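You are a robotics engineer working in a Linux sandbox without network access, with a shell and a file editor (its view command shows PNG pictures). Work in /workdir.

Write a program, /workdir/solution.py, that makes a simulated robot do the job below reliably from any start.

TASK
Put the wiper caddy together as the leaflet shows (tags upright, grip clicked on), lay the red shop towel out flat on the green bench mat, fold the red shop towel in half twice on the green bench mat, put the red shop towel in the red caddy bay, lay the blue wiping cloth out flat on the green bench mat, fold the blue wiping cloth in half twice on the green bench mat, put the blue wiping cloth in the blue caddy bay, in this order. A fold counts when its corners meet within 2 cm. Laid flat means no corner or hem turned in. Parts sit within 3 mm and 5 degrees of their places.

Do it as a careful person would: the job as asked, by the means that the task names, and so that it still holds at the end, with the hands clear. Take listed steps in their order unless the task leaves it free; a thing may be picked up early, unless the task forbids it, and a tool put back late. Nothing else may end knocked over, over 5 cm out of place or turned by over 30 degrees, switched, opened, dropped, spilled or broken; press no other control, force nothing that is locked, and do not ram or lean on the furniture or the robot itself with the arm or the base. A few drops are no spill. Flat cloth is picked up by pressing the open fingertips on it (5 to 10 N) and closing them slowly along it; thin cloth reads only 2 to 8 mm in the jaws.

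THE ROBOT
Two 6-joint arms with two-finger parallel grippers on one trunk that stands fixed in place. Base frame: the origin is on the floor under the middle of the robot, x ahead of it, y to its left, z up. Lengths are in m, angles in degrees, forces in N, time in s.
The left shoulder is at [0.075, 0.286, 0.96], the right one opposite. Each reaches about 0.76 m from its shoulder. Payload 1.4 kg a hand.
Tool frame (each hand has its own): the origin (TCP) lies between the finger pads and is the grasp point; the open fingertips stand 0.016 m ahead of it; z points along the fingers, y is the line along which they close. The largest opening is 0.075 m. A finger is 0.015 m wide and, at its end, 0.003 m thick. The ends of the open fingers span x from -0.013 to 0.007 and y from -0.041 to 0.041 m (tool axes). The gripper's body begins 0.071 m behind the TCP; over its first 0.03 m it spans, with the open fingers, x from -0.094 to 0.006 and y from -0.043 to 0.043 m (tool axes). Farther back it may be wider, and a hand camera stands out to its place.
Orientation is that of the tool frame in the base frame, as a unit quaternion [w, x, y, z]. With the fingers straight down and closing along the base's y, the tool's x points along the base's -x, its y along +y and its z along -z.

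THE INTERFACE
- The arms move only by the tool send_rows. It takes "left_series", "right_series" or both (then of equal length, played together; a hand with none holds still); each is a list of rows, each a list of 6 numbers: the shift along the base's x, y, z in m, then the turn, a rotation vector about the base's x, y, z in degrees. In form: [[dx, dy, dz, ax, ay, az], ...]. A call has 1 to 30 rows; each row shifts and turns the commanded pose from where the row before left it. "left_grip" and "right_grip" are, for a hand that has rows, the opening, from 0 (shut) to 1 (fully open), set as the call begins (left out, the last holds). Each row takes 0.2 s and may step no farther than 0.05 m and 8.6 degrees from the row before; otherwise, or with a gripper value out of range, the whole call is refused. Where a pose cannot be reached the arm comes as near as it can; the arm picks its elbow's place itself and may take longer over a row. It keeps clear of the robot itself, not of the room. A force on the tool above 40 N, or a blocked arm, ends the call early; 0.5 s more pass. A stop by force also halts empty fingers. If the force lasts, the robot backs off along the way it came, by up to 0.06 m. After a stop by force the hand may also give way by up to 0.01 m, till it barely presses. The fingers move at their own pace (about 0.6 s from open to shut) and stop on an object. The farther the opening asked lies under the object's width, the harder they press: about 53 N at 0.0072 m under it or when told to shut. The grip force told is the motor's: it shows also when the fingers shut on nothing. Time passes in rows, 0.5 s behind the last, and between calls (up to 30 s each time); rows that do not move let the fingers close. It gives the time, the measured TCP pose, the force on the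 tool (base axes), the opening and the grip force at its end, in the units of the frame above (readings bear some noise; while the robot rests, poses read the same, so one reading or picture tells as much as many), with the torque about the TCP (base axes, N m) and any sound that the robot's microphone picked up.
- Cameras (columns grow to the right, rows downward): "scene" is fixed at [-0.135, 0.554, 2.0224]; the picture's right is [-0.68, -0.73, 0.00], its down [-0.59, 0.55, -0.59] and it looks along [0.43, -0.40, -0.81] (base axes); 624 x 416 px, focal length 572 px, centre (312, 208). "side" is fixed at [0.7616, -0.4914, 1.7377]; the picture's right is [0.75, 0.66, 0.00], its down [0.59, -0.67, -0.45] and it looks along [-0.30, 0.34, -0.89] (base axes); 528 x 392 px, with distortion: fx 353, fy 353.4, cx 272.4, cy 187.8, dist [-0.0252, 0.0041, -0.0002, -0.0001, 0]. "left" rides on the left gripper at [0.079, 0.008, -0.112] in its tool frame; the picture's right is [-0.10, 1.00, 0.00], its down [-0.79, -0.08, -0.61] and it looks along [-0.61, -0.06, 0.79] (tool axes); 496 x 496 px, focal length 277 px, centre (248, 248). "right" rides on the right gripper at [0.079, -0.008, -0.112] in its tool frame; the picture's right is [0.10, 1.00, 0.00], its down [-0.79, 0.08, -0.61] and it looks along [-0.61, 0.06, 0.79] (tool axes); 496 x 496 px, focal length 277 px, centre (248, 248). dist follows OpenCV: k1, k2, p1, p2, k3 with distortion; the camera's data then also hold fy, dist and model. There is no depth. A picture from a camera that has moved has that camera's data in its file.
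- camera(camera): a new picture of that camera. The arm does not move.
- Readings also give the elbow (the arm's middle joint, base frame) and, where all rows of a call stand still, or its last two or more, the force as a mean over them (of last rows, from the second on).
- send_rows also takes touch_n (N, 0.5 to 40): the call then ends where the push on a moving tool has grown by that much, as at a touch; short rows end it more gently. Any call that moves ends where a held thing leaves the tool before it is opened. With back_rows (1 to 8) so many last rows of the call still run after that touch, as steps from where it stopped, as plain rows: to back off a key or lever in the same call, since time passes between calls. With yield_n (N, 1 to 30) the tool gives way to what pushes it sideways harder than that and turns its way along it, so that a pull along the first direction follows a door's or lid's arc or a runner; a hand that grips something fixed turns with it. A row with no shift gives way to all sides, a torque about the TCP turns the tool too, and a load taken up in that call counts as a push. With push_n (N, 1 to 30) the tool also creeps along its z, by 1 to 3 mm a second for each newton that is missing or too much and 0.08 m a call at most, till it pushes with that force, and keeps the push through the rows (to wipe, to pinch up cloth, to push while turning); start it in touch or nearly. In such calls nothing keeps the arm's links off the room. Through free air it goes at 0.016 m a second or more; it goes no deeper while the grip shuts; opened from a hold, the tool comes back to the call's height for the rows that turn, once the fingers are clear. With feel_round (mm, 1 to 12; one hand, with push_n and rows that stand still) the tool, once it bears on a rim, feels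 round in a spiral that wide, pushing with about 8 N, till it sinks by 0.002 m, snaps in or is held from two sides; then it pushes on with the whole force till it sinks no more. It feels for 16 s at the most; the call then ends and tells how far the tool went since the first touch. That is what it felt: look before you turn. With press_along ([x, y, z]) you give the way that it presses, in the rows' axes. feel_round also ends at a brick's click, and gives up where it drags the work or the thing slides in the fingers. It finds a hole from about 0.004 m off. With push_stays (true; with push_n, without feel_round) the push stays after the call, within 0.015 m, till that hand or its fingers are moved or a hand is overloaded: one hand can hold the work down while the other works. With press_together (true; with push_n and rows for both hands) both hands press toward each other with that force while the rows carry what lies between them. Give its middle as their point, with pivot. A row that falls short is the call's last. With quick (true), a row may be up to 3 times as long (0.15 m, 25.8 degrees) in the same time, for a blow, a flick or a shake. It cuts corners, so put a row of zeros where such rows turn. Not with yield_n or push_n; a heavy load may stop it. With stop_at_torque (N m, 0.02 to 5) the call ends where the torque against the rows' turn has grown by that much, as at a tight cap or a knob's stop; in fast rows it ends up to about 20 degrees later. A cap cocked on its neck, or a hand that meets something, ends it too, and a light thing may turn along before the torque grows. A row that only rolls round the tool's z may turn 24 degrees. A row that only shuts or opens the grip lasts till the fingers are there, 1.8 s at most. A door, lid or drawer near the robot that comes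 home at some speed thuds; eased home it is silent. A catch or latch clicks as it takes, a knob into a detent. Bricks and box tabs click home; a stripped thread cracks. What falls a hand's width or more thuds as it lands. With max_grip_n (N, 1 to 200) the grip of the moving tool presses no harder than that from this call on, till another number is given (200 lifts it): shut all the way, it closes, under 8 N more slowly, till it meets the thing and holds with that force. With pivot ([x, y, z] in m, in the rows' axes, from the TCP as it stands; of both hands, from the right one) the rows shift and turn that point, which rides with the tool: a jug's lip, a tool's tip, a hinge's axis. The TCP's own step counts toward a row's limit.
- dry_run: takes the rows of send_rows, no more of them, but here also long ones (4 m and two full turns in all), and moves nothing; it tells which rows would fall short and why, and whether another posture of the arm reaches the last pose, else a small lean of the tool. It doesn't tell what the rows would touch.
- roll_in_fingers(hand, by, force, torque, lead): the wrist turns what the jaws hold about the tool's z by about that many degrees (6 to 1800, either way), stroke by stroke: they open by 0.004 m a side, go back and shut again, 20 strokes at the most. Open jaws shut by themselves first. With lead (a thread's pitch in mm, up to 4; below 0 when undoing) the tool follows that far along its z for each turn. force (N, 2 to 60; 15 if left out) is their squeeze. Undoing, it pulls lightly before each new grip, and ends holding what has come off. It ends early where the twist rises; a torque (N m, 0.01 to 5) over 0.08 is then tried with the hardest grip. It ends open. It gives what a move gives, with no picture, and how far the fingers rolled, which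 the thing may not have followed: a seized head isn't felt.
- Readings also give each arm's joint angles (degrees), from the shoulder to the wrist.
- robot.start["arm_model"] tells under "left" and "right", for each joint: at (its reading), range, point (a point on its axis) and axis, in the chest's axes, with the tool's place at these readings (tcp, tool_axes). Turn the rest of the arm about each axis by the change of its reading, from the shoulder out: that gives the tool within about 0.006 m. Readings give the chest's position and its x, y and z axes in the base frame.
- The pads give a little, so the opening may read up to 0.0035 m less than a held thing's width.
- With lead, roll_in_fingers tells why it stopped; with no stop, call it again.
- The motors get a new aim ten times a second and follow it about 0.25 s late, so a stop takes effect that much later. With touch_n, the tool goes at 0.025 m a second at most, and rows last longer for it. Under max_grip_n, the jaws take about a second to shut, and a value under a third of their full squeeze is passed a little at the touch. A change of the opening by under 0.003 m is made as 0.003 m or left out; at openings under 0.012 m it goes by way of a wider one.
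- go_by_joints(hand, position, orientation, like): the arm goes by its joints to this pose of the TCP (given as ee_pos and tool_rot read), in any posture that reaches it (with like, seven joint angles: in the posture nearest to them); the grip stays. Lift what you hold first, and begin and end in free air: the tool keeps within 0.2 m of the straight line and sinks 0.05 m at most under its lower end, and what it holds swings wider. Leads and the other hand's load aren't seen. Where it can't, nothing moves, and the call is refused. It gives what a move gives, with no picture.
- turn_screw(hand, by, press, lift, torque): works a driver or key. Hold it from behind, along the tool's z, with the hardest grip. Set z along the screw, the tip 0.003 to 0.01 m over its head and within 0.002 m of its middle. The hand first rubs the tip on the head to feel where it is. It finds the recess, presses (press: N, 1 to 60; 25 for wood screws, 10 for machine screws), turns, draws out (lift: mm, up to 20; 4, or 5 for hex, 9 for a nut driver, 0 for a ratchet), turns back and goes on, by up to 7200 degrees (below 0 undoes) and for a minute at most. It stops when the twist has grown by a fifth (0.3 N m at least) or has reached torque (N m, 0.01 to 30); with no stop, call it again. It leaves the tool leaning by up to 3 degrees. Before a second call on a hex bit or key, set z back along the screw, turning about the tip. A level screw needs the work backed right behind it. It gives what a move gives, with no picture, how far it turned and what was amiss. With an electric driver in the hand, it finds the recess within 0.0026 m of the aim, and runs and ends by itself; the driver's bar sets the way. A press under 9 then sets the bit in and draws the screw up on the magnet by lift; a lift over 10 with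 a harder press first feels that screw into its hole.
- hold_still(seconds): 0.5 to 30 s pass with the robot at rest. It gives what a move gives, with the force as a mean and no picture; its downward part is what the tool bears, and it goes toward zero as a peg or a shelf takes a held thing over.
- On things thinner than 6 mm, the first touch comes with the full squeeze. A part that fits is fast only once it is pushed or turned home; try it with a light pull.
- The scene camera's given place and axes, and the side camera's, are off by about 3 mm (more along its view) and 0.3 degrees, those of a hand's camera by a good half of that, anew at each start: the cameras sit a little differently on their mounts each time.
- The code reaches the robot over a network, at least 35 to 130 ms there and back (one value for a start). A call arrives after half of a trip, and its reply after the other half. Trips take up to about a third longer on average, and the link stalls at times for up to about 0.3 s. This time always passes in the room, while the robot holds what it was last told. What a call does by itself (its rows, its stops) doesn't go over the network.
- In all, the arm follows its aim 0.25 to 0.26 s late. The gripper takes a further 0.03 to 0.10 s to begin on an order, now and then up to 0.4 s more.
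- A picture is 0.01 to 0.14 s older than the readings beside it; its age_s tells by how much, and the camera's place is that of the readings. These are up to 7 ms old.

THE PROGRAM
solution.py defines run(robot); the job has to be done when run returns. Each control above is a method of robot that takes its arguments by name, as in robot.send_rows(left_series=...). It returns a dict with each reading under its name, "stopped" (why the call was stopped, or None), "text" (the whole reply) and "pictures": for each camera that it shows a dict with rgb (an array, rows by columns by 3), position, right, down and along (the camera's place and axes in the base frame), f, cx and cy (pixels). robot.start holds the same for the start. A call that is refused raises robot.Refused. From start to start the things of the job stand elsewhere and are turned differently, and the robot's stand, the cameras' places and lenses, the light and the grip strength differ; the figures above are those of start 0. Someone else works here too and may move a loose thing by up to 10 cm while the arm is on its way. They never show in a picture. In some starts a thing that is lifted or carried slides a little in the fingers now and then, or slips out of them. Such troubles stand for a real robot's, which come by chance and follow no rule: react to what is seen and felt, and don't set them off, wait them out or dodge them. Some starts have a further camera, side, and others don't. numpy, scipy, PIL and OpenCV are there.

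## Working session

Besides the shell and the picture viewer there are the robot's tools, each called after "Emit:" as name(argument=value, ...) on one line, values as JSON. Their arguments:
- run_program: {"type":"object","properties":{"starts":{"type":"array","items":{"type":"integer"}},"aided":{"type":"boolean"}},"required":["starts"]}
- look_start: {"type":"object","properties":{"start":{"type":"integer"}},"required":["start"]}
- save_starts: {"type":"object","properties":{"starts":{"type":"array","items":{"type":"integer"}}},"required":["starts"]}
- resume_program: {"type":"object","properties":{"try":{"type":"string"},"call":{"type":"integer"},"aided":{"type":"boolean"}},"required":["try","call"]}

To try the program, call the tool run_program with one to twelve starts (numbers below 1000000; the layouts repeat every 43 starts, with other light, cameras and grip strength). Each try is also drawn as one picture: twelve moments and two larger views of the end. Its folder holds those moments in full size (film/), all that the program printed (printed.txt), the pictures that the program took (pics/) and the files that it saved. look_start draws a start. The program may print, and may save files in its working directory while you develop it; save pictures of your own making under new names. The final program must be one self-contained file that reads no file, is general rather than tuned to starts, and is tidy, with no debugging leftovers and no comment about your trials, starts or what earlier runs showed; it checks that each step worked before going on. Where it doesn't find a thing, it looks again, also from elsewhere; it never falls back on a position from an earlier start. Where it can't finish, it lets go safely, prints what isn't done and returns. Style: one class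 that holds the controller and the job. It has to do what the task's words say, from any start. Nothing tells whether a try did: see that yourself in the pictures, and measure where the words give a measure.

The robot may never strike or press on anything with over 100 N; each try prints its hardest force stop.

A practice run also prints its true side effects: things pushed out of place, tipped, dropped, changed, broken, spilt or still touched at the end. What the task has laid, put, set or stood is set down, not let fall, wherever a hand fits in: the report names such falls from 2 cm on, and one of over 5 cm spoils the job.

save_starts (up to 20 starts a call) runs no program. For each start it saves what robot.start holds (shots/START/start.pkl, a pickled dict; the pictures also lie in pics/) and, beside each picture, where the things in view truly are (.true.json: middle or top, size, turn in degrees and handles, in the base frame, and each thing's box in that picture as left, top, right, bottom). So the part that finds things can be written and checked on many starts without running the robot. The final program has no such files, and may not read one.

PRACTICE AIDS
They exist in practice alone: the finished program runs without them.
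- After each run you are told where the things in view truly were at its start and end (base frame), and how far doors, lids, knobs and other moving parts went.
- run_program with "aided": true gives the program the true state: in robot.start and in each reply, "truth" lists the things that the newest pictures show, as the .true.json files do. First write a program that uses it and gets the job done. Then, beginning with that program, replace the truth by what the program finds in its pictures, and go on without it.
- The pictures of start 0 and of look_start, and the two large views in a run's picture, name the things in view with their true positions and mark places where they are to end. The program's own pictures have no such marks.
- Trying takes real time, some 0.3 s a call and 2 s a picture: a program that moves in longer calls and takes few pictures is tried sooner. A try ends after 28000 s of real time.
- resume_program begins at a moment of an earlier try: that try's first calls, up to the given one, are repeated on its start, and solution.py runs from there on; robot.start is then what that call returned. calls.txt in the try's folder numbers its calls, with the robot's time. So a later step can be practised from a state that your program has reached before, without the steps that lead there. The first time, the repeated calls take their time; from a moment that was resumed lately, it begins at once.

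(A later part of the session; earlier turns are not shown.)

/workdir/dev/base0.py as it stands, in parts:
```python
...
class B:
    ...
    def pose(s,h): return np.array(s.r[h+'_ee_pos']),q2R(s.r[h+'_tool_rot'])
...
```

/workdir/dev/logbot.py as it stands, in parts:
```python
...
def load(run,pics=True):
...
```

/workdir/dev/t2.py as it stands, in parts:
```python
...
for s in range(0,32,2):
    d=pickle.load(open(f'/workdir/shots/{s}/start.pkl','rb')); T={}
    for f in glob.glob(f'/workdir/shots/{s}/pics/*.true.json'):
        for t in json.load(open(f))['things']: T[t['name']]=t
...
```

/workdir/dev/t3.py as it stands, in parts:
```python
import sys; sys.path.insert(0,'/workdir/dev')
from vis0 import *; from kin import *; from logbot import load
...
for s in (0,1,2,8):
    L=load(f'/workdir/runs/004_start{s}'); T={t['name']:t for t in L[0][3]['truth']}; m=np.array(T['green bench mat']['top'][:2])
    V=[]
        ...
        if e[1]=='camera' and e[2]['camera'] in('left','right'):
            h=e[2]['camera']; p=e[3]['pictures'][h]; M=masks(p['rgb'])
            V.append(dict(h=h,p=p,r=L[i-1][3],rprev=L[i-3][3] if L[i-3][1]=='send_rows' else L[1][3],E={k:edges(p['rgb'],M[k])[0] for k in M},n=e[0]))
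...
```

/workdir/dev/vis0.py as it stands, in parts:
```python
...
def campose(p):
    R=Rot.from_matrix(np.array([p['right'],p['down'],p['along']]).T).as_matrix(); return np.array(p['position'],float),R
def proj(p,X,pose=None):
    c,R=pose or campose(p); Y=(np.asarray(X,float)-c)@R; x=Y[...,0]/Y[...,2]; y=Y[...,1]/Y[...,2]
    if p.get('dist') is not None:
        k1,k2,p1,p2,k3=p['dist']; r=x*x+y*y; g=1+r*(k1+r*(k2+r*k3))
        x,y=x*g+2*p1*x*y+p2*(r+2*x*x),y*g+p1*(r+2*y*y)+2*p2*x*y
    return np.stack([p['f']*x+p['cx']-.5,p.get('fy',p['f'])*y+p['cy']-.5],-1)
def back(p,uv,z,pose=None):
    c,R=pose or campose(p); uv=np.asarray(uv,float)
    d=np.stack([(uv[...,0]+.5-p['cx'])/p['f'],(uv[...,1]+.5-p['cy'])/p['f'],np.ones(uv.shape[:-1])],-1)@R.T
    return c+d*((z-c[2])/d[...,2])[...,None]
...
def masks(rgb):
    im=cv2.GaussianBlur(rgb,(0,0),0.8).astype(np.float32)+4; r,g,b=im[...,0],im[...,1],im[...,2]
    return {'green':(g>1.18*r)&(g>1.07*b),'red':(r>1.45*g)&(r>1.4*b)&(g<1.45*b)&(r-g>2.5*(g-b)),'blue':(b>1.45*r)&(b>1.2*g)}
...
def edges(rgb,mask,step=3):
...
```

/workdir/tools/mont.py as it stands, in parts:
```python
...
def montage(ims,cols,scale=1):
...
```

```bash
cd /workdir && cat > dev/t4.py <<'E'
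import sys; sys.path.insert(0,'/workdir/dev')
from vis0 import *
import pickle,json,glob
np.set_printoptions(precision=1,suppress=True,linewidth=200)
A=[]
for s in range(32):
    d=pickle.load(open(f'/workdir/shots/{s}/start.pkl','rb')); T={}
    for f in glob.glob(f'/workdir/shots/{s}/pics/*.true.json'):
        for t in json.load(open(f))['things']: T[t['name']]=t
    m=np.array(T['green bench mat']['top'][:2])
    for c in ('scene','side'):
        p=d['pictures'][c]; M=masks(p['rgb']); row=[]
        for k,cc,hh,z in(('green',m,(.165,.165),.742),('red',m+[-.057,-.305],(.06,.065),.744),('blue',m+[.137,-.305],(.06,.065),.744)):
            P=edges(p['rgb'],M[k],1)[0]
            if c=='side' and len(P):
                K=np.array([[p['f'],0,p['cx']-.5],[0,p['fy'],p['cy']-.5],[0,0,1]]);K2=K.copy();K2[1,1]=p['f']
                P=cv2.undistortPoints(P[:,None],K,p['dist'],P=K2)[:,0]
            X=back(p,P,z)[:,:2]-cc
            for ax in(0,1):
                for sg in(-1,1):
                    sel=(abs(X[:,ax]-sg*hh[ax])<.025)&(abs(X[:,1-ax])<hh[1-ax]-.02)
                    row.append((np.median(X[sel,ax])+cc[ax]-m[ax])*1000 if sel.sum()>10 else np.nan)
        A.append(row)
A=np.array(A)
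for B in(A[::2],A[1::2]):
    print(np.nanmedian(B,0)); print(np.nanmedian(B[:,1::2]-B[:,::2],0)); print(np.nanmedian(abs(B-np.nanmedian(B,0)),0)*1.48)
E
python3 dev/t4.py
```

```text
[-167.   162.1 -164.9  165.6 -120.3   -0.7 -368.1 -241.4   76.   195.1 -368.7 -238.4]
[329.4 329.8 118.6 127.  118.9 129. ]
[6.7 6.2 5.7 5.1 6.5 6.7 8.  6.1 5.3 4.8 7.3 3.9]
[-165.1  164.8 -164.8  164.9 -118.3    0.5 -370.1 -242.    77.   196.3 -370.5 -241.2]
[330.  329.  119.  128.5 119.2 128.7]
[3.4 2.9 2.3 2.3 3.2 3.7 3.7 3.6 3.  2.9 3.4 3. ]
```

```bash
cd /workdir && cat > dev/t5.py <<'E'
import sys; sys.path.insert(0,'/workdir/dev'); sys.path.insert(0,'/workdir/tools')
from vis0 import *; from kin import *; from mont import montage
D=pickle.load(open('/workdir/dev/cal004.pkl','rb')); m,V=D[0]; ims=[]
for v in [V[i] for i in(0,2,18,19,24,26)]:
    p=v['p']; im=cv2.imread('/workdir/runs/004_start0/'+p['file'])[:330]; im=cv2.resize(im,None,fx=1.3,fy=1.3)
    c,R=campose(p); x=v['x']; pose=(c+x[:3],Rot.from_rotvec(x[3:6]).as_matrix()@R)
    for k,cc,hh,z in(('green',m,(.165,.165),.742),('red',m+[-.057,-.305],(.06,.065),.744),('blue',m+[.137,-.305],(.06,.065),.744)):
        X=np.c_[cc+np.array([[1,1],[1,-1],[-1,-1],[-1,1]])*hh,[z]*4]
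        cv2.polylines(im,[(proj(p,X,pose)*1.3).astype(np.int32)],True,(0,255,255))
        for u in v['E'][k]: cv2.circle(im,tuple((u*1.3).astype(int)),1,(255,0,255),-1)
    ims.append(im)
cv2.imwrite('/workdir/v/a.png',montage(ims,3))
E
python3 dev/t5.py
```

```text
(no output)
```

View /workdir/v/a.png

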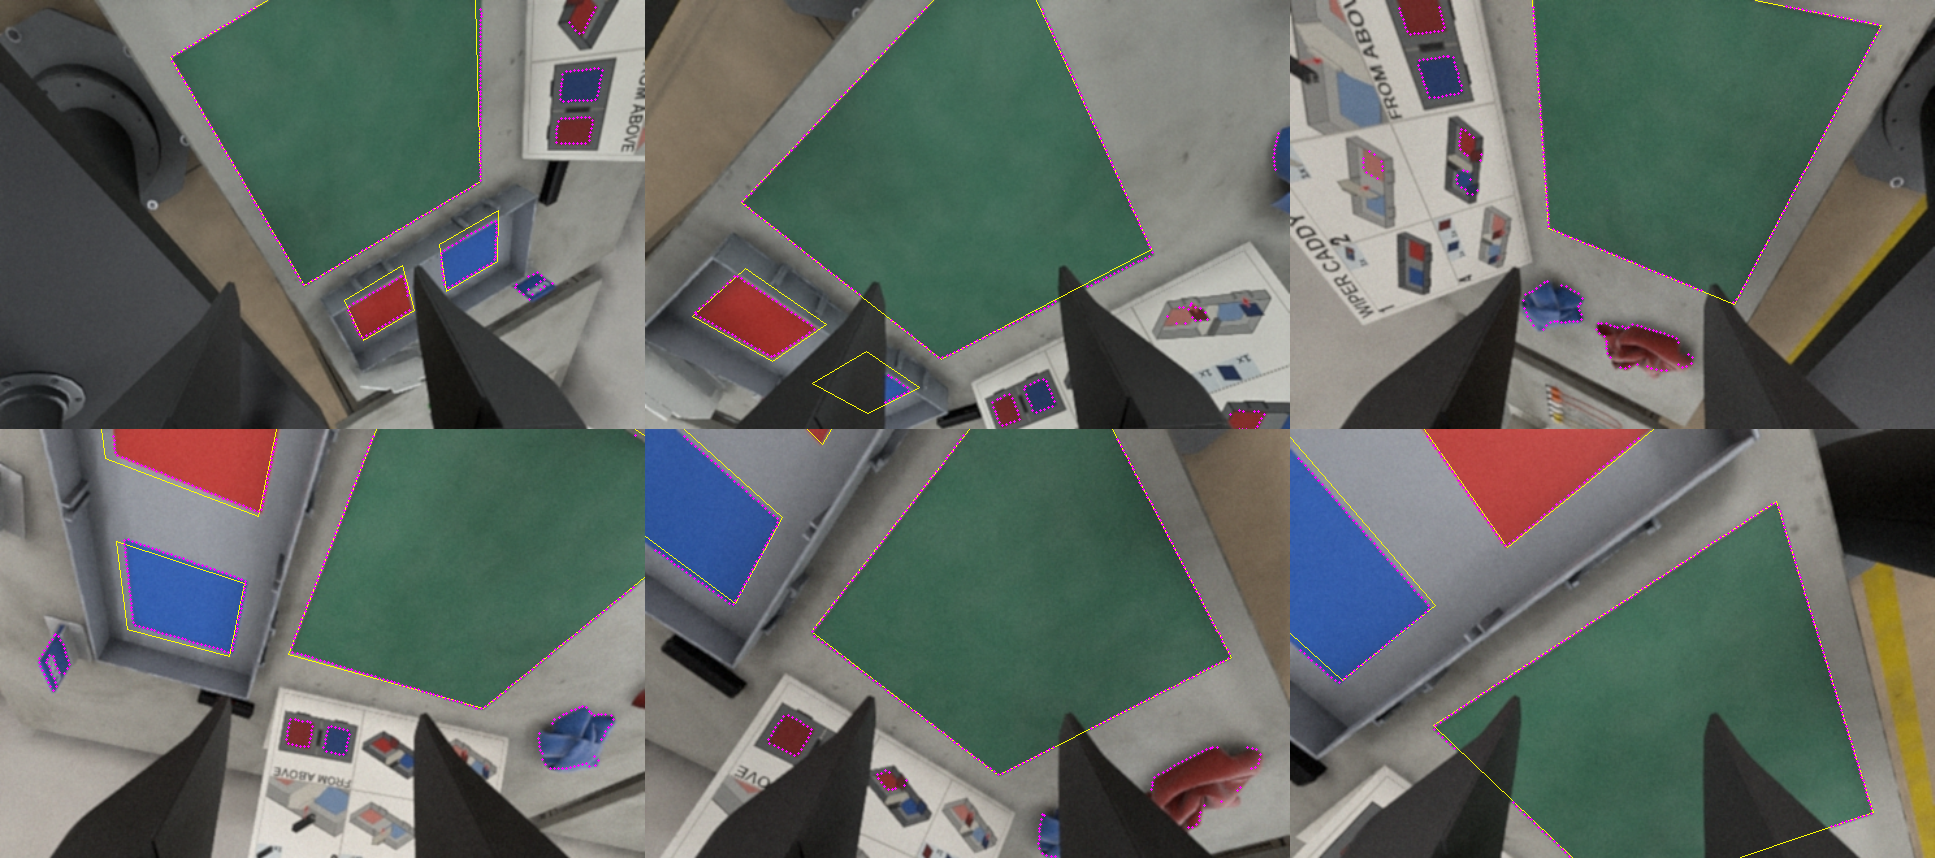

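```bash
cd /workdir && cat > dev/t6.py <<'E'
import sys; sys.path.insert(0,'/workdir/dev')
from vis0 import *; from kin import *
from scipy.optimize import least_squares
np.set_printoptions(precision=2,suppress=True,linewidth=200)
D=pickle.load(open('/workdir/dev/cal004.pkl','rb'))
st=pickle.load(open('/workdir/shots/0/start.pkl','rb')); arm={h:Arm(st,h) for h in('left','right')}
def rectd(X,c,h): return (np.abs(X[:,:2]-c)-h).max(1)
def res(x,v,m,g=np.zeros(9)):
    p=dict(v['p']); p['f']*=1+g[5]; p['cx']+=g[6]*100; p['cy']+=g[7]*100
    c,R=v['pose']; pose=(c+x[:3],Rot.from_rotvec(x[3:6]).as_matrix()@R); o=[]; hs=np.array([.06,.065])+g[:2]
    for k,cc,hh,z in(('green',m,np.array([.165,.165])+g[8],.742),('red',m+[-.057-g[2],-.305+g[3]],hs,.744+g[4]),('blue',m+[.137+g[2],-.305+g[3]],hs,.744+g[4])):
        X=back(p,v['E'][k],z,pose); o.append(rectd(X,cc,hh)/np.linalg.norm(X-pose[0],axis=1)*277)
    return np.concatenate(o)
def jac(f,x):
    r=f(x); return r,np.stack([(f(x+1e-6*e)-r)/1e-6 for e in np.eye(len(x))],1)
for s,(m,V) in D.items():
    Hg=np.zeros((9,9));bg=np.zeros(9)
    for v in V:
        v['pose']=campose(v['p']); x=np.zeros(6); x[3:]=np.median([u['x'][3:] for u in V if u['h']==v['h']],0)
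        for sc in(12,8,6,4,3,2,1.5,1,.7,.7,.7):
            r,Jm=jac(lambda x:res(x,v,m),x); w=1/(1+(r/sc)**2)**2
            Hs=(Jm.T*w)@Jm; Pr=np.diag([1,1,1,0.01,0.01,0.01])*(sc*80)**2
            x=x-np.linalg.solve(Hs+Pr,Jm.T@(w*r)+Pr@x)
        v['x']=x; v['H']=Hs
        _,Jg=jac(lambda g:res(x,v,m,g),np.zeros(9)); Jg=Jg-Jm@np.linalg.solve(Hs+Pr,(Jm.T*w)@Jg); Hg+=(Jg.T*w)@Jg; bg+=Jg.T@(w*r)
        c,R=v['pose']; h=v['h']; tcp=np.array(v['r'][h+'_ee_pos']); dt=c+x[:3]+Rot.from_rotvec(x[3:]).apply(tcp-c)-tcp
        q=np.radians(np.array(v['r'][h+'_joint angles'])[J]); pp,RR=arm[h].fk(q); a=arm[h]; rng=a.rng; a.rng=rng+[-1,1]
        q2,_=a.ik(pp+dt,Rot.from_rotvec(x[3:]).as_matrix()@RR,q); a.rng=rng
        v['q']=q; v['dq']=q2-q; v['dt']=dt; v['qprev']=np.radians(np.array(v['rprev'][h+'_joint angles'])[J])
        sd=np.sqrt(np.diag(np.linalg.inv(Hs+Pr)))[:3].max()*1000
        if s==0: print('%2d'%v['n'],h[0],'dtcp',(dt*1000).round(1),'dq',np.degrees(q2-q),'q',np.degrees(q).round(0),np.sign(q-v['qprev']).astype(int),'%.2f %.1f'%(np.std(r[abs(r)<1]),sd))
    print(s,'geom',-np.linalg.solve(Hg[:8,:8],bg[:8])*1000)
    for h in arm: 
        A=np.degrees([v['dq'] for v in V if v['h']==h]); Bq=np.array([v['dt'] for v in V if v['h']==h])*1000; print(s,h,np.median(A,0),A.std(0),Bq.mean(0),Bq.std(0))
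pickle.dump(D,open('/workdir/dev/cal004b.pkl','wb'))
E
time python3 dev/t6.py
```

```text
 5 l dtcp [ 4.3  9.9 -1.7] dq [-1.98  1.13 -1.05  2.81 -0.55 -4.82] q [ 53. -16.  99.  72.  95. -52.] [ 1 -1 -1 -1  1 -1] 0.24 1.3
 7 l dtcp [ 0.8  6.9 -2. ] dq [-0.44  1.44 -1.73  3.16  0.26 -3.78] q [ 44.   8.  72.  76.  92. -42.] [-1  1 -1  1 -1  1] 0.25 1.7
 9 l dtcp [-0.4  8.9  1.3] dq [-0.46  1.56 -2.36  3.56  0.46 -3.41] q [39. 19. 77. 74. 90. 10.] [-1  1  1 -1 -1  1] 0.20 0.9
11 l dtcp [ 7.7 13.4 -5.4] dq [-1.56  1.17 -1.52  3.74 -0.44 -4.58] q [ 56.  31.  90.  30.  92. -54.] [ 1  1  1 -1  1 -1] 0.30 0.9
13 l dtcp [ 2.1 10.8 -5.9] dq [-0.9   0.96 -0.36  2.35 -0.01 -4.17] q [ 53.  -6. 107.  50.  90.  -1.] [-1 -1  1  1 -1  1] 0.26 1.2
15 l dtcp [-3.   5.6 -1. ] dq [-0.    1.6  -2.12  3.21  0.57 -3.19] q [ 32.   2. 101.  60.  88.  54.] [-1  1 -1  1 -1  1] 0.25 0.9
17 l dtcp [ 2.1 11.2 -5.4] dq [-1.45  0.92 -0.37  2.32 -0.38 -4.28] q [ 47. -19. 116.  48.  91. -14.] [ 1 -1  1 -1  1 -1] 0.24 1.0
19 l dtcp [0.6 8.9 0. ] dq [-0.65  1.42 -1.97  3.4   0.11 -3.78] q [ 44.   9.  76.  76.  90. -16.] [-1  1 -1  1 -1 -1] 0.26 1.3
21 l dtcp [ 5.2 13.1 -6.2] dq [-1.55  0.87 -0.46  2.72 -0.48 -4.45] q [ 56.   3. 108.  37.  92. -26.] [ 1 -1  1 -1  1 -1] 0.25 0.8
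23 l dtcp [-0.3  8.4  0.8] dq [-0.7   1.37 -1.82  3.15  0.06 -3.77] q [ 38.   1.  84.  78.  91. -11.] [-1 -1 -1  1 -1  1] 0.22 1.1
25 l dtcp [ 2.3 12.1 -4.9] dq [-1.01  1.95 -3.24  4.68  0.05 -4.1 ] q [44. 36. 83. 38. 88. 61.] [ 1  1 -1 -1 -1  1] 0.21 0.8
27 l dtcp [ 1.6 10.6 -2.5] dq [-1.02  1.22 -1.27  2.96 -0.   -3.86] q [44.  0. 95. 61. 90. -6.] [ 1 -1  1  1  1 -1] 0.23 1.0
29 l dtcp [ 7.3 13.  -5.2] dq [-1.4   1.54 -2.28  4.13 -0.22 -4.33] q [ 54.  43.  74.  39.  92. -62.] [ 1  1 -1 -1  1 -1] 0.30 0.8
31 l dtcp [-2.   5.6 -1.6] dq [-0.15  1.94 -2.38  3.33  0.58 -3.12] q [36. -4. 98. 67. 87. 70.] [-1 -1  1  1 -1  1] 0.25 1.2
33 l dtcp [ 1.8  9.9 -5.2] dq [-0.55  4.21 -7.53  6.56  0.83 -3.33] q [43. 56. 47. 62. 89. 69.] [ 1  1 -1 -1  1 -1] 0.20 0.7
35 l dtcp [ 2.6 12.3 -8.7] dq [-0.98  1.29 -1.02  2.76 -0.   -3.93] q [ 48.  18. 102.  27.  88.  26.] [ 1 -1  1 -1 -1 -1] 0.25 1.1
37 l dtcp [-2.8  7.8 -2.2] dq [-0.07  1.5  -2.42  3.6   0.55 -3.05] q [38. 35. 57. 68. 89. 15.] [-1  1 -1  1  1 -1] 0.17 1.4
39 l dtcp [-0.2  8.  -2. ] dq [-0.77  1.21 -1.21  2.8  -0.2  -3.85] q [ 38.  -6. 105.  55.  92. -25.] [-1 -1  1 -1  1 -1] 0.26 0.9
42 r dtcp [0.3 3.7 1.1] dq [ 2.3  -0.12  0.71 -1.28  3.73  1.14] q [ 42.  -8.  95.  65.  94. -51.] [ 1 -1 -1 -1  1 -1] 0.13 2.0
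44 r dtcp [ 5.4 -0.  -1.3] dq [ 1.11  0.19  0.26 -1.32  2.71  0.18] q [20. -1. 90. 72. 90.  5.] [-1  1 -1  1 -1  1] 0.22 1.0
46 r dtcp [ 2.8 -0.7 -5.5] dq [ 0.98 -0.35  1.32 -1.94  2.94  0.43] q [ 9. 49. 53. 84. 91. 67.] [-1  1 -1  1  1  1] 0.26 0.9
48 r dtcp [ 3.6 -0.4 -5.8] dq [ 0.94 -0.2   1.32 -2.13  3.    0.42] q [21. 42. 64. 75. 90. 27.] [ 1 -1  1 -1 -1 -1] 0.18 1.2
50 r dtcp [ 1.3 -0.4 -5.3] dq [ 1.28 -0.66  1.55 -2.25  2.81  0.49] q [ 5. 34. 85. 74. 91. 62.] [-1 -1  1 -1  1  1] 0.17 0.9
52 r dtcp [ 3.   2.  -0.9] dq [ 1.14  0.33  0.08 -0.96  2.7   0.55] q [ 24.  34.  80.  62.  90. -53.] [ 1  1 -1 -1 -1 -1] 0.32 1.3
54 r dtcp [ 0.1  1.6 -4.3] dq [ 1.5  -1.2   2.71 -2.69  2.94  0.63] q [33. 20. 74. 77. 90. -7.] [ 1 -1 -1  1 -1  1] 0.21 0.9
56 r dtcp [ 4.2  3.1 -1.8] dq [ 1.32  0.4  -0.18 -1.03  2.63  0.44] q [ 25.  38.  79.  70.  89. -32.] [-1  1  1 -1 -1 -1] 0.18 0.7
58 r dtcp [ 1.8  0.7 -3.6] dq [ 1.2  -0.68  1.85 -2.42  2.74  0.64] q [ 26.  29.  83.  70.  90. -25.] [ 1 -1  1 -1  1  1] 0.25 0.6
60 r dtcp [ 4.4 -0.7  1.4] dq [ 1.06  0.41 -0.32 -0.73  2.48  0.29] q [ 11. -16. 131.  31.  90.  -2.] [-1 -1  1 -1  1  1] 0.22 0.6
62 r dtcp [4.  0.9 0.9] dq [ 1.94  0.28  0.62 -1.67  3.22  1.01] q [ 30. -37. 138.  50.  98. -57.] [ 1 -1  1  1  1 -1] 0.30 0.9
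64 r dtcp [-0.2  1.4 -1.3] dq [ 1.81 -0.73  1.44 -1.79  3.26  0.69] q [ 23.  -5. 119.  36.  91.  -6.] [-1  1 -1 -1 -1  1] 0.25 0.6
66 r dtcp [ 2.1 -1.1 -4.4] dq [ 1.37 -0.88  1.75 -2.09  3.38  0.32] q [ 36. -12. 115.  46.  86.  43.] [ 1 -1 -1  1 -1  1] 0.26 1.3
68 r dtcp [ 1.7 -1.1 -4.2] dq [ 1.24 -0.89  1.59 -1.72  3.04  0.28] q [33.  0. 88. 76. 88. 71.] [-1  1 -1  1  1  1] 0.26 1.0
70 r dtcp [ 3.4 -0.3 -3. ] dq [ 1.54 -0.41  1.   -1.63  3.08  0.46] q [ 27. -15. 108.  65.  88.  22.] [-1 -1  1 -1  1 -1] 0.22 0.6
72 r dtcp [ 3.8  0.  -3.9] dq [ 1.08  0.36  0.02 -0.92  2.78  0.25] q [12. 26. 70. 79. 89. 45.] [-1  1 -1  1  1  1] 0.18 1.2
74 r dtcp [ 2.7 -0.4 -3.4] dq [ 1.08 -0.37  1.3  -2.05  2.78  0.45] q [ 28.  15. 103.  54.  90.  -0.] [ 1 -1  1 -1  1 -1] 0.31 0.5
76 r dtcp [ 1.8  0.4 -4.7] dq [ 1.19 -0.46  1.35 -1.72  3.29  0.24] q [41. 21. 79. 65. 88. 67.] [ 1  1 -1  1 -1  1] 0.16 0.9
0 geom [-0.43 -0.34  0.77  0.33  1.18  0.75  2.6   3.04]
0 left [-0.84  1.4  -1.78  3.19  0.02 -3.86] [0.54 0.72 1.56 0.96 0.4  0.5 ] [ 1.65  9.8  -3.22] [2.96 2.39 2.66]
0 right [ 1.22 -0.36  1.31 -1.72  2.94  0.45] [0.35 0.5  0.79 0.54 0.3  0.25] [ 2.57  0.49 -2.78] [1.54 1.36 2.24]
1 geom [-0.32 -0.24  0.75  0.47  1.17  1.23  1.51  3.29]
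1 left [-1.05  3.45 -3.13  5.16  1.44 -4.4 ] [0.58 1.7  3.7  2.33 0.42 0.52] [  4.02  14.97 -10.  ] [2.48 2.84 3.43]
1 right [ 0.7  -1.38  1.47 -1.55  1.2   2.24] [0.4  0.48 1.02 0.89 0.38 0.32] [-0.26  2.22  2.16] [2.55 0.91 2.22]
2 geom [-0.38 -0.27  0.81  0.37  1.33  0.22  2.08 -0.41]
2 left [-0.03  0.13 -0.84  1.68  1.05  3.34] [0.28 0.6  0.95 0.47 0.24 0.19] [-0.78  3.94  1.07] [2.86 2.71 1.31]
2 right [-0.64  2.27 -2.11  2.89 -0.33 -2.9 ] [0.72 0.91 2.05 1.3  0.38 0.67] [ 0.33 -4.77 -2.12] [1.99 3.43 2.98]
8 geom [-0.25 -0.18  0.9   0.25  1.26  0.72 -0.25  3.25]
8 left [-1.06  1.8  -1.91  3.44 -0.08 -2.05] [0.49 0.37 0.86 0.69 0.28 0.46] [ 3.61 10.67 -5.87] [4.18 3.07 3.37]
8 right [ 0.54 -1.3   0.9  -1.24  0.32 -0.88] [0.36 0.6  1.03 0.84 0.25 0.32] [0.17 2.01 2.49] [2.07 1.06 1.83]
real	0m3.312s
user	0m3.400s
sys	0m0.092s
```

```bash
cd /workdir && cat > dev/t7.py <<'E'
import sys; sys.path.insert(0,'/workdir/dev')
from vis0 import *; from kin import *
np.set_printoptions(precision=2,suppress=True,linewidth=220)
D=pickle.load(open('/workdir/dev/cal004b.pkl','rb'))
st=pickle.load(open('/workdir/shots/0/start.pkl','rb')); arm={h:Arm(st,h) for h in('left','right')}
def rectd(X,c,h): return (np.abs(X[:,:2]-c)-h).max(1)
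NG=13
def res(x,v,m,g):
    p=dict(v['p']); p['f']*=1+g[5]; p['cx']+=g[6]*1000; p['cy']+=g[7]*1000
    c,R=v['pose']; pose=(c+x[:3],Rot.from_rotvec(x[3:6]).as_matrix()@R); o=[]; hs=np.array([.06,.065])+g[:2]
    for k,cc,hh,z,b in(('green',m,np.array([.165,.165]),.742+g[8],g[9]),('red',m+[-.057-g[2]+g[11],-.305+g[3]],hs,.744+g[4],g[10]),('blue',m+[.137+g[2]+g[11],-.305+g[3]],hs,.744+g[4],g[10])):
        E=v['E'][k]; E=E+(E-247.5)*g[12]*(((E-247.5)/277)**2).sum(1)[:,None]
        X=back(p,E,z,pose); o.append(rectd(X,cc,hh)/np.linalg.norm(X-pose[0],axis=1)*277+b*1000)
    return np.concatenate(o)
def jac(f,x):
    r=f(x); return r,np.stack([(f(x+1e-6*e)-r)/1e-6 for e in np.eye(len(x))],1)
def basis(v):
    a=arm[v['h']]; q=v['q']; p,R,A,P=a.fk(q,True); c=v['pose'][0]; B={}
    def rot(ax,pt): return np.r_[np.cross(ax,c-pt),ax]
    def tr(ax): return np.r_[ax,0,0,0]
    I=np.eye(3)
    B['joint']=[rot(A[i],P[i]) for i in range(6)]
    B['baseT']=[tr(e) for e in I]; B['baseR']=[rot(e,P[0]) for e in I[:2]]
    B['camT']=[tr(e) for e in R.T]; B['camR']=[rot(e,c) for e in R.T]
    rad=np.cross(A[1],[0,0,1])
    B['len']=[tr((P[i+1]-P[i])/np.linalg.norm(P[i+1]-P[i])) for i in (1,2)]
    ms=[(1.3,(P[1]+P[2])/2,1),(1.0,(P[2]+P[3])/2,2),(.45,P[3]*.5+P[4]*.5,3),(.4,P[5],4),(.7,P[5]+R[:,2]*.05,5)]
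    tq=[sum(mm*9.8*np.cross(pt-P[i],[0,0,-1])@A[i] for mm,pt,l in ms if l>=i) for i in range(6)]
    B['grav']=[rot(A[i],P[i])*tq[i]/5 for i in (1,2,3)]
    B['lash']=[rot(A[i],P[i])*np.tanh((q[i]-v['qprev'][i])/0.01) for i in range(6)]
    B['gain']=[rot(A[i],P[i])*(q[i]-np.radians([30,15,90,60,90,0][i])) for i in range(6)]
    B['wristT']=[tr(A[4]),tr(A[3]),tr(np.cross(A[3],A[4]))]
    return B
def fit(names,show=False,free=()):
    Hs=[];Hg=np.eye(NG)*1e2;bg=np.zeros(NG);rec=[]
    for s,(m,V) in D.items():
        for h in arm:
            L=[v for v in V if v['h']==h]; Bs=[np.array(sum((v['B'][n] for n in names),[])).T for v in L]; n=Bs[0].shape[1]
            Jm=np.vstack([v['J']@b for v,b in zip(L,Bs)]); Jg=np.vstack([v['Jg'] for v in L]); r=np.concatenate([v['res']-v['J']@v['x'] for v in L])
            Pi=np.linalg.solve(Jm.T@Jm+np.eye(n)*(0.5/0.05)**2,Jm.T); Jg2=Jg-Jm@(Pi@Jg); r2=r-Jm@(Pi@r)
            Hg+=Jg2.T@Jg2; bg+=Jg2.T@r2; rec.append((s,h,L,Bs,Jm,Jg,r,Pi))
    g=np.zeros(NG); f=list(free)
    if f: g[f]=-np.linalg.solve(Hg[np.ix_(f,f)],bg[f])
    o=[]
    for s,h,L,Bs,Jm,Jg,r,Pi in rec:
        r=r+Jg@g; y=-Pi@r; o.append(np.sqrt(np.sum((r+Jm@y)**2)/sum(v['w'].sum() for v in L)))
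        if show:
            k=0;t=''
            for n in names:
                c=len(L[0]['B'][n]); t+=' %s %s'%(n,(y[k:k+c]*(1000 if n[-1]=='T' or n=='len' else 57.3)).round(1 if n[-1]=='T' else 2)); k+=c
            print(s,h[0],t)
    print(names,np.array(o),(g*1000).round(2))
for s,(m,V) in D.items():
    for v in V:
        r,Jm=jac(lambda x:res(x,v,m,np.zeros(NG)),v['x']); _,Jg=jac(lambda g:res(v['x'],v,m,g),np.zeros(NG)); w=abs(r)<1.0
        v['res']=r[w];v['J']=Jm[w];v['Jg']=Jg[w];v['B']=basis(v);v['w']=w
F=range(NG)
fit(['joint','camT','camR'],free=F)
for n in ['baseT','baseR','len','grav','lash','gain','wristT']: fit(['joint','camT','camR',n],free=F)
for n in ['baseT','baseR','len','grav','lash','gain']: fit(['joint','camT','camR','wristT',n],free=F)
for n in ['len','grav','lash','gain']: fit(['joint','camT','camR','baseT','baseR',n],free=F)
fit(['joint','camT','camR','baseT','baseR','len','grav','lash','gain','wristT'],True,F)
E
time python3 dev/t7.py
```

```text
['joint', 'camT', 'camR'] [1.26 0.85 1.8  1.29 0.7  1.88 1.16 0.94] [ 0.76  1.13  1.94 -2.54  3.97 -1.1   0.63 -0.88  1.56 -1.02  0.45  0.25 -1.41]
['joint', 'camT', 'camR', 'baseT'] [0.76 0.77 1.26 0.97 0.63 0.77 0.9  0.78] [ 1.14  1.33  1.39 -2.47  5.91 -4.04  0.38 -3.11  4.44 -0.89  0.74 -0.05  1.31]
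['joint', 'camT', 'camR', 'baseR'] [0.99 0.77 1.64 1.13 0.65 1.65 0.89 0.84] [ 0.5   0.72  2.24 -1.83  3.33 -8.01  0.83 -0.42  0.98 -0.86  0.21  0.75  0.88]
['joint', 'camT', 'camR', 'len'] [0.86 0.79 1.58 1.02 0.69 1.47 0.99 0.85] [ 1.11  1.36  2.15 -3.4   2.89 -3.18  0.78 -1.52  1.65 -1.41  0.53  0.36  0.37]
['joint', 'camT', 'camR', 'grav'] [1.03 0.75 1.3  0.87 0.67 1.42 1.03 0.76] [ 1.03  1.28  1.95 -2.84 -1.53 -0.72  0.3  -2.25 -2.95 -1.17  0.61  0.1  -2.38]
['joint', 'camT', 'camR', 'lash'] [0.94 0.68 1.43 1.1  0.52 1.54 0.88 0.82] [ 0.79  0.88  1.6  -1.32  3.38  0.94  0.5  -0.23  1.75 -0.59  0.57  0.23  0.74]
['joint', 'camT', 'camR', 'gain'] [0.84 0.71 1.45 0.85 0.59 1.05 0.95 0.7 ] [ 0.63  0.48  1.07 -0.18  5.55  3.94  0.64 -1.76  4.71 -0.2   0.69 -0.04 -4.24]
['joint', 'camT', 'camR', 'wristT'] [1.05 0.76 1.52 1.02 0.61 1.42 1.04 0.81] [ 1.19  1.56  1.81 -2.44  3.58 -5.05  0.47 -1.91  2.09 -0.87  0.74 -0.17 -0.84]
['joint', 'camT', 'camR', 'wristT', 'baseT'] [0.64 0.72 1.15 0.83 0.59 0.65 0.86 0.67] [ 1.    0.98  1.13 -1.16  2.67 -3.48  0.37 -2.76  1.05 -0.53  0.76  0.08 -0.77]
['joint', 'camT', 'camR', 'wristT', 'baseR'] [0.67 0.68 1.34 0.83 0.6  1.12 0.64 0.71] [ 0.71  0.9   2.01 -1.65  3.81 -8.5   0.68 -1.06  2.31 -0.71  0.38  0.27  0.39]
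['joint', 'camT', 'camR', 'wristT', 'len'] [0.84 0.75 1.49 0.97 0.62 1.38 0.95 0.78] [ 0.95  1.28  1.84 -2.69  4.06 -3.37  0.71 -1.64  2.75 -1.09  0.55  0.06 -1.21]
['joint', 'camT', 'camR', 'wristT', 'grav'] [0.98 0.69 1.26 0.82 0.63 1.3  0.99 0.71] [ 0.92  1.23  1.67 -2.18 -0.67 -0.63  0.41 -1.55 -2.05 -0.91  0.63 -0.12 -3.08]
['joint', 'camT', 'camR', 'wristT', 'lash'] [0.81 0.6  1.24 0.83 0.44 1.03 0.79 0.67] [ 1.05  1.1   1.33 -0.99  3.36 -0.96  0.39 -0.72  2.2  -0.4   0.77 -0.11  0.57]
['joint', 'camT', 'camR', 'wristT', 'gain'] [0.81 0.67 1.41 0.8  0.56 0.94 0.92 0.64] [ 0.43  0.32  0.66  0.67  7.07  5.09  0.57 -1.4   6.02  0.15  0.71 -0.36 -5.43]
['joint', 'camT', 'camR', 'baseT', 'baseR', 'len'] [0.48 0.62 0.94 0.68 0.56 0.58 0.59 0.57] [-0.   -0.16  0.38  1.98  4.15 -4.35  0.46 -1.43  2.21  0.61  0.51 -0.79 -0.97]
['joint', 'camT', 'camR', 'baseT', 'baseR', 'grav'] [0.49 0.61 1.02 0.66 0.57 0.55 0.58 0.52] [ 0.43  0.4   1.23 -0.28  3.29 -2.71  0.55  0.01  1.57 -0.28  0.42 -0.24  0.69]
['joint', 'camT', 'camR', 'baseT', 'baseR', 'lash'] [0.36 0.53 0.99 0.54 0.44 0.43 0.37 0.47] [ 0.58  0.49  1.44 -0.69  3.44 -2.66  0.53 -0.64  1.76 -0.39  0.44 -0.08  1.31]
['joint', 'camT', 'camR', 'baseT', 'baseR', 'gain'] [0.44 0.6  1.1  0.63 0.53 0.52 0.54 0.5 ] [ 0.23  0.01  0.81  0.94  2.25  0.83  0.71 -0.16  0.31  0.17  0.49 -0.47 -1.28]
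0 l  joint [ 0.18  0.06 -0.23  2.73 -0.38 -3.39] camT [  2.6  -1.4 -13.5] camR [ 0.06 -0.29 -0.82] baseT [14.7 -1.8 -3.7] baseR [ 0.39 -0.82] len [-0.6   0.25] grav [0.05 0.44 0.56] lash [-0.13 -0.01 -0.   -0.02 -0.03 -0.05] gain [-0.09  0.21 -0.05 -0.01 -0.29  0.  ] wristT [-2.7  0.9  6.6]
0 r  joint [ 0.73 -5.03 -0.02 -0.44  2.55 15.07] camT [ -3.6 -32.5   6.9] camR [ -0.03  -0.16 -15.14] baseT [-0.7  1.8 -2.6] baseR [ 0.17 -1.06] len [-8.45 -5.21] grav [3.45 0.06 2.48] lash [-0.11 -0.03 -0.05 -0.07  0.02 -0.03] gain [ 0.1  -3.63  1.36  1.25 -1.53 -0.05] wristT [-8.7  1.5  9.1]
1 l  joint [ 0.54  8.66 -7.25  8.8   1.28  1.82] camT [  0.    9.1 -12.1] camR [ 0.08 -0.37  4.6 ] baseT [ 23.5  -0.8 -24.6] baseR [ 0.23 -0.73] len [0.89 1.96] grav [-4.55  3.39 -7.79] lash [-0.12 -0.    0.04 -0.01 -0.04 -0.04] gain [-0.07  5.6  -1.33 -1.9  -1.09 -0.05] wristT [-4.6 -2.8 -3.2]
1 r  joint [ 0.06 -1.52  1.2  -1.99  0.76 11.11] camT [ -2.1 -21.1  10.8] camR [-0.3  -0.08 -9.57] baseT [-3.6 -1.  -1.6] baseR [-0.03 -1.25] len [-7.72 -2.69] grav [ 1.97 -1.47  2.48] lash [-0.12 -0.04 -0.05 -0.04  0.   -0.03] gain [-0.27 -2.21  0.9   1.03 -2.27 -0.09] wristT [-1.5  3.1 22.4]
2 l  joint [ 0.42  0.25 -1.18  1.71  1.58 -2.11] camT [  0.2 -14.1  16.7] camR [-0.    0.03 -5.87] baseT [ 5.6  1.7 -7. ] baseR [-0.48 -0.09] len [-0.4   2.44] grav [-0.33  0.75 -0.17] lash [-0.15 -0.01 -0.01 -0.03 -0.02 -0.08] gain [ 0.04  0.77 -0.2  -0.18 -4.53 -0.04] wristT [ -2.   -1.2 -23.1]
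2 r  joint [-0.33 -2.92  1.44  2.98 -0.57 -4.81] camT [ 1.7  5.1 11.1] camR [-0.07 -0.2   2.36] baseT [15.1  0.2 -2.6] baseR [-0.18 -0.52] len [-6.64 -3.14] grav [ 2.12 -1.76  4.94] lash [-0.13 -0.02 -0.02 -0.01 -0.02 -0.01] gain [ 0.04 -2.05  0.92  0.83 -1.47 -0.05] wristT [-2.7  4.1 16.9]
8 l  joint [-0.39  0.57 -1.28  3.09 -1.43 -4.81] camT [ 4.1 -8.  -9.3] camR [-0.3  -0.23 -3.86] baseT [ 6.   0.3 -7.5] baseR [ 0.28 -1.42] len [0.83 2.68] grav [ 0.31  1.02 -1.46] lash [-0.13 -0.05 -0.03 -0.03 -0.04 -0.02] gain [-0.28 -0.72 -0.61 -0.56  0.91 -0.04] wristT [1.7 5.3 2.9]
8 r  joint [-0.06 -4.81  2.22 -0.92 -0.23 -5.11] camT [ 0.5  8.4 18.4] camR [ 0.04 -0.19  3.66] baseT [-5.9 -2.1 -3.3] baseR [-0.15 -1.27] len [-5.14 -0.58] grav [ 3.91 -2.84  3.89] lash [-0.08 -0.03 -0.01 -0.04 -0.07 -0.01] gain [-0.39 -5.31  0.46  0.54 -2.03  0.02] wristT [-2.8  2.9 25.9]
['joint', 'camT', 'camR', 'baseT', 'baseR', 'len', 'grav', 'lash', 'gain', 'wristT'] [0.31 0.38 0.44 0.43 0.39 0.27 0.29 0.3 ] [-0.18 -0.26  0.55  1.37  1.92  4.18  0.32  0.87  0.31  0.33  0.31 -0.41 -2.16]
real	0m2.042s
user	0m2.785s
sys	0m0.172s
```

```bash
cd /workdir && python3 - <<'E'
s=open('dev/t7.py').read()
s=s.replace("    return B\n","""    B['jointT']=[tr(np.cross(A[i],p-P[i])) for i in range(6)]
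    B['gsign']=[rot(A[i],P[i])*np.tanh(tq[i]/0.1) for i in (1,3,4)]
    B['g5']=[rot(A[4],P[4])*tq[4]]
    B['lash1']=B['lash'][:1]
    B['sin']=[rot(A[i],P[i])*f(q[i]) for i in range(6) for f in (np.sin,np.cos)]
    B['twist']=[rot(u,P[i]) for i in (1,2,3) for d in [(P[i+1]-P[i])/np.linalg.norm(P[i+1]-P[i])] for u in (d,np.cross(d,A[i]))]+[rot(np.cross(A[4],A[5]),P[5])]
    return B
""")
s=s[:s.index('F=range')]+"""
F=[2,3,4,9,10,11]
b=['joint','camT','camR','lash']
fit(b+['jointT'],True,F)
for n in ['baseT','baseR','len','grav','gain','wristT','gsign','g5','sin','twist']: fit(b+['jointT',n],free=F)
for n in ['len','grav','gain','wristT','gsign','g5','sin','twist','jointT']: fit(b+['baseT','baseR',n],free=F)
fit(b+['jointT','baseR','grav'],True,F)
"""
open('dev/t8.py','w').write(s)
E
python3 dev/t8.py | sed "s/'joint', 'camT', 'camR', 'lash', //"
```

```text
0 l  joint [ -0.47   1.61   0.85   0.85   0.3  -44.32] camT [ 11.1 -86.7  -9. ] camR [  0.37  -0.53 -40.88] lash [-0.2  -0.08  0.03  0.01 -0.06  0.01] jointT [ -7.6  -1.  -14.4 -14.3  -5.8   3.8]
0 r  joint [ 0.73 -0.08 -0.34 -0.35  2.72 18.49] camT [ -3.4 -39.7   0.8] camR [  0.08  -0.19 -18.51] lash [-0.11 -0.06 -0.06 -0.04  0.   -0.02] jointT [ -2.    6.8   2.3   2.1 -23.   -1.7]
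1 l  joint [ -0.74   2.75   0.6    2.86   1.59 -31.29] camT [  6.4 -58.9  -3.3] camR [  0.43  -0.5  -27.17] lash [-0.17 -0.14  0.04 -0.02 -0.07  0.05] jointT [  1.8   0.3 -37.2   2.1  18.6   2.6]
1 r  joint [ 0.34 -0.01 -1.63  0.19  1.07  5.4 ] camT [-0.4 -7.2 -1.9] camR [-0.09 -0.18 -3.58] lash [-0.11 -0.08 -0.05 -0.04 -0.04 -0.04] jointT [ -4.7  22.4  -6.   25.8 -16.5  -0.3]
2 l  joint [ 0.31  0.47 -0.26  0.8   1.4  -3.05] camT [  2.2 -16.4  -4. ] camR [ 0.11 -0.18 -6.8 ] lash [-0.14 -0.02 -0.   -0.03 -0.02 -0.07] jointT [ 0.6  3.6 -9.1  9.3 23.7  0.7]
2 r  joint [-0.79  0.87  2.54  0.08 -0.09 34.37] camT [ -0.8 -80.3  -3.8] camR [ -0.2   -0.44 -37.23] lash [-0.27 -0.05 -0.13  0.   -0.05  0.09] jointT [  9.9 -33.9  -4.8 -47.7   4.5  -3.5]
8 l  joint [-1.    1.87  0.54  1.14 -0.43  4.78] camT [  4.6  15.2 -10. ] camR [-0.05 -0.27  6.67] lash [-0.19 -0.09 -0.01  0.01 -0.1   0.09] jointT [-11.5   5.9 -17.4  -6.8 -12.   -0.7]
8 r  joint [  0.2    0.06  -1.19  -0.18   0.05 -18.18] camT [ 2.1 37.7 -5.3] camR [ 0.24 -0.02 16.98] lash [-0.04  0.   -0.04 -0.08 -0.05  0.01] jointT [-11.8  21.   -0.7  16.9 -26.9   1.7]
['jointT'] [0.83 0.6  1.33 0.83 0.44 1.03 0.81 0.65] [ 0.    0.    1.02 -0.36  1.76  0.    0.    0.    0.   -0.3   0.15 -0.35  0.  ]
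['jointT', 'baseT'] [0.48 0.57 1.03 0.68 0.44 0.45 0.65 0.57] [ 0.    0.    0.73 -0.46  2.39  0.    0.    0.    0.   -0.43  0.19 -0.59  0.  ]
['jointT', 'baseR'] [0.59 0.54 1.22 0.67 0.43 0.9  0.51 0.56] [ 0.    0.    1.44 -0.35  1.54  0.    0.    0.    0.   -0.27  0.07  0.23  0.  ]
['jointT', 'len'] [0.68 0.59 1.32 0.76 0.42 0.99 0.75 0.62] [ 0.    0.    1.14 -0.71  1.64  0.    0.    0.    0.   -0.48  0.1  -0.29  0.  ]
['jointT', 'grav'] [0.77 0.54 1.2  0.67 0.43 0.93 0.78 0.53] [ 0.    0.    1.1  -0.54  1.56  0.    0.    0.    0.   -0.47  0.13 -0.32  0.  ]
['jointT', 'gain'] [0.69 0.56 1.24 0.66 0.42 0.85 0.7  0.59] [ 0.    0.    0.72  0.53  1.35  0.    0.    0.    0.    0.11  0.28 -0.38  0.  ]
['jointT', 'wristT'] [0.78 0.59 1.25 0.82 0.42 1.01 0.76 0.63] [ 0.    0.    0.96 -0.45  2.13  0.    0.    0.    0.   -0.4   0.17 -0.75  0.  ]
['jointT', 'gsign'] [0.81 0.52 1.29 0.79 0.43 0.98 0.79 0.6 ] [ 0.    0.    1.02 -0.22  1.43  0.    0.    0.    0.   -0.25  0.18 -0.24  0.  ]
['jointT', 'g5'] [0.81 0.59 1.29 0.82 0.43 1.03 0.79 0.65] [ 0.    0.    0.99 -0.28  1.76  0.    0.    0.    0.   -0.27  0.17 -0.43  0.  ]
['jointT', 'sin'] [0.62 0.5  0.87 0.56 0.41 0.69 0.62 0.55] [ 0.    0.    0.78  0.27  1.4   0.    0.    0.    0.   -0.01  0.22 -0.24  0.  ]
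['jointT', 'twist'] [0.76 0.57 1.13 0.81 0.43 0.98 0.69 0.63] [ 0.    0.    0.84 -0.18  2.57  0.    0.    0.    0.   -0.31  0.22 -0.75  0.  ]
['baseT', 'baseR', 'len'] [0.34 0.49 0.77 0.5  0.42 0.41 0.35 0.44] [ 0.    0.    0.73  1.14  1.75  0.    0.    0.    0.    0.33  0.39 -0.47  0.  ]
['baseT', 'baseR', 'grav'] [0.34 0.5  0.92 0.49 0.41 0.37 0.33 0.4 ] [ 0.    0.    1.2  -0.13  1.65  0.    0.    0.    0.   -0.23  0.16 -0.16  0.  ]
['baseT', 'baseR', 'gain'] [0.33 0.49 0.91 0.5  0.4  0.39 0.33 0.39] [ 0.    0.    0.9   0.73  1.68  0.    0.    0.    0.    0.17  0.31 -0.28  0.  ]
['baseT', 'baseR', 'wristT'] [0.34 0.52 0.93 0.51 0.42 0.38 0.33 0.44] [ 0.    0.    1.27 -0.27  1.56  0.    0.    0.    0.   -0.27  0.14  0.07  0.  ]
['baseT', 'baseR', 'gsign'] [0.35 0.45 1.01 0.49 0.42 0.36 0.36 0.39] [ 0.    0.    1.24 -0.21  1.64  0.    0.    0.    0.   -0.21  0.18 -0.05  0.  ]
['baseT', 'baseR', 'g5'] [0.36 0.53 1.   0.53 0.42 0.43 0.37 0.46] [ 0.    0.    1.34 -0.38  1.7   0.    0.    0.    0.   -0.28  0.13 -0.09  0.  ]
['baseT', 'baseR', 'sin'] [0.32 0.44 0.48 0.43 0.39 0.31 0.27 0.37] [ 0.    0.    0.85  0.77  1.47  0.    0.    0.    0.    0.18  0.3  -0.27  0.  ]
['baseT', 'baseR', 'twist'] [0.31 0.49 0.85 0.5  0.43 0.35 0.32 0.42] [ 0.    0.    1.14 -0.06  1.45  0.    0.    0.    0.   -0.2   0.17  0.07  0.  ]
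['baseT', 'baseR', 'jointT'] [0.33 0.49 0.99 0.51 0.42 0.37 0.36 0.44] [ 0.    0.    1.25 -0.4   1.91  0.    0.    0.    0.   -0.38  0.13 -0.26  0.  ]
0 l  joint [  0.29   2.36   0.54   1.38  -0.17 -18.25] camT [  7.  -33.2  -3.1] camR [  0.28  -0.5  -15.96] lash [-0.16 -0.02  0.01 -0.01 -0.03 -0.09] jointT [ -9.4   8.8 -23.1  -8.3  29.3   1.5] baseR [-0.22 -1.9 ] grav [-0.11  0.15  2.16]
0 r  joint [ 0.71 -0.82  0.25 -0.95  2.48  9.77] camT [ -2.7 -21.3   3. ] camR [ 0.04 -0.13 -9.82] lash [-0.09 -0.03 -0.02 -0.03  0.02 -0.05] jointT [ -2.5  -7.6  11.1  -9.9 -20.7  -0.9] baseR [-0.03 -0.66] grav [0.45 0.32 1.79]
1 l  joint [  0.02   3.71  -2.31   3.48   1.3  -20.25] camT [  5.1 -37.    0.2] camR [  0.47  -0.58 -17.21] lash [-0.14 -0.06  0.   -0.02 -0.06 -0.05] jointT [  1.4  29.2 -76.   25.1  51.2   1.6] baseR [-0.33 -1.83] grav [-0.32  3.13 -1.65]
1 r  joint [ 0.17 -0.59  1.16 -0.74  0.66 14.06] camT [ -2.1 -26.7  -3.5] camR [ -0.19  -0.11 -12.4 ] lash [-0.11 -0.04 -0.02 -0.   -0.   -0.06] jointT [ -0.6  -3.9  26.6  -6.6 -10.6  -1.2] baseR [-0.37 -0.57] grav [ 0.43 -1.81  2.92]
2 l  joint [ 0.34  0.03 -0.53  0.72  1.34 -2.6 ] camT [  1.6 -15.6  -1.4] camR [ 0.08 -0.12 -6.42] lash [-0.13 -0.02 -0.01 -0.03 -0.02 -0.1 ] jointT [ 0.3 -0.  -9.8 11.9 23.2  0.7] baseR [ 0.04 -0.15] grav [0.13 0.38 1.01]
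2 r  joint [-0.66  0.95  0.2   0.39 -0.64 10.72] camT [  1.9 -28.7   3.1] camR [ -0.09  -0.41 -13.41] lash [-0.2  -0.01 -0.05 -0.03 -0.02  0.03] jointT [  5.1 -17.  -30.1 -26.9  10.3  -1.3] baseR [ 0.14 -1.84] grav [0.31 2.48 1.54]
8 l  joint [-0.74  1.57 -0.69  1.55 -1.26  2.11] camT [ 3.2  7.8 -3.4] camR [-0.13 -0.11  3.25] lash [-0.15 -0.02 -0.01 -0.02 -0.03 -0.04] jointT [ -3.5  11.3 -28.2  10.9  30.2  -0.3] baseR [ 0.57 -1.31] grav [-0.07  1.05  0.83]
8 r  joint [  0.25  -0.74   0.48  -0.11  -0.25 -12.97] camT [ 1.3 25.9  1. ] camR [ 0.11 -0.07 11.75] lash [-0.04 -0.   -0.02 -0.07 -0.07 -0.01] jointT [ -5.4  -4.6  16.8   6.5 -11.    1.1] baseR [-0.4  -0.44] grav [ 0.5  -1.8   4.98]
['jointT', 'baseR', 'grav'] [0.53 0.5  1.07 0.54 0.42 0.72 0.43 0.43] [ 0.    0.    1.48 -0.51  1.2   0.    0.    0.    0.   -0.4   0.05  0.28  0.  ]
```

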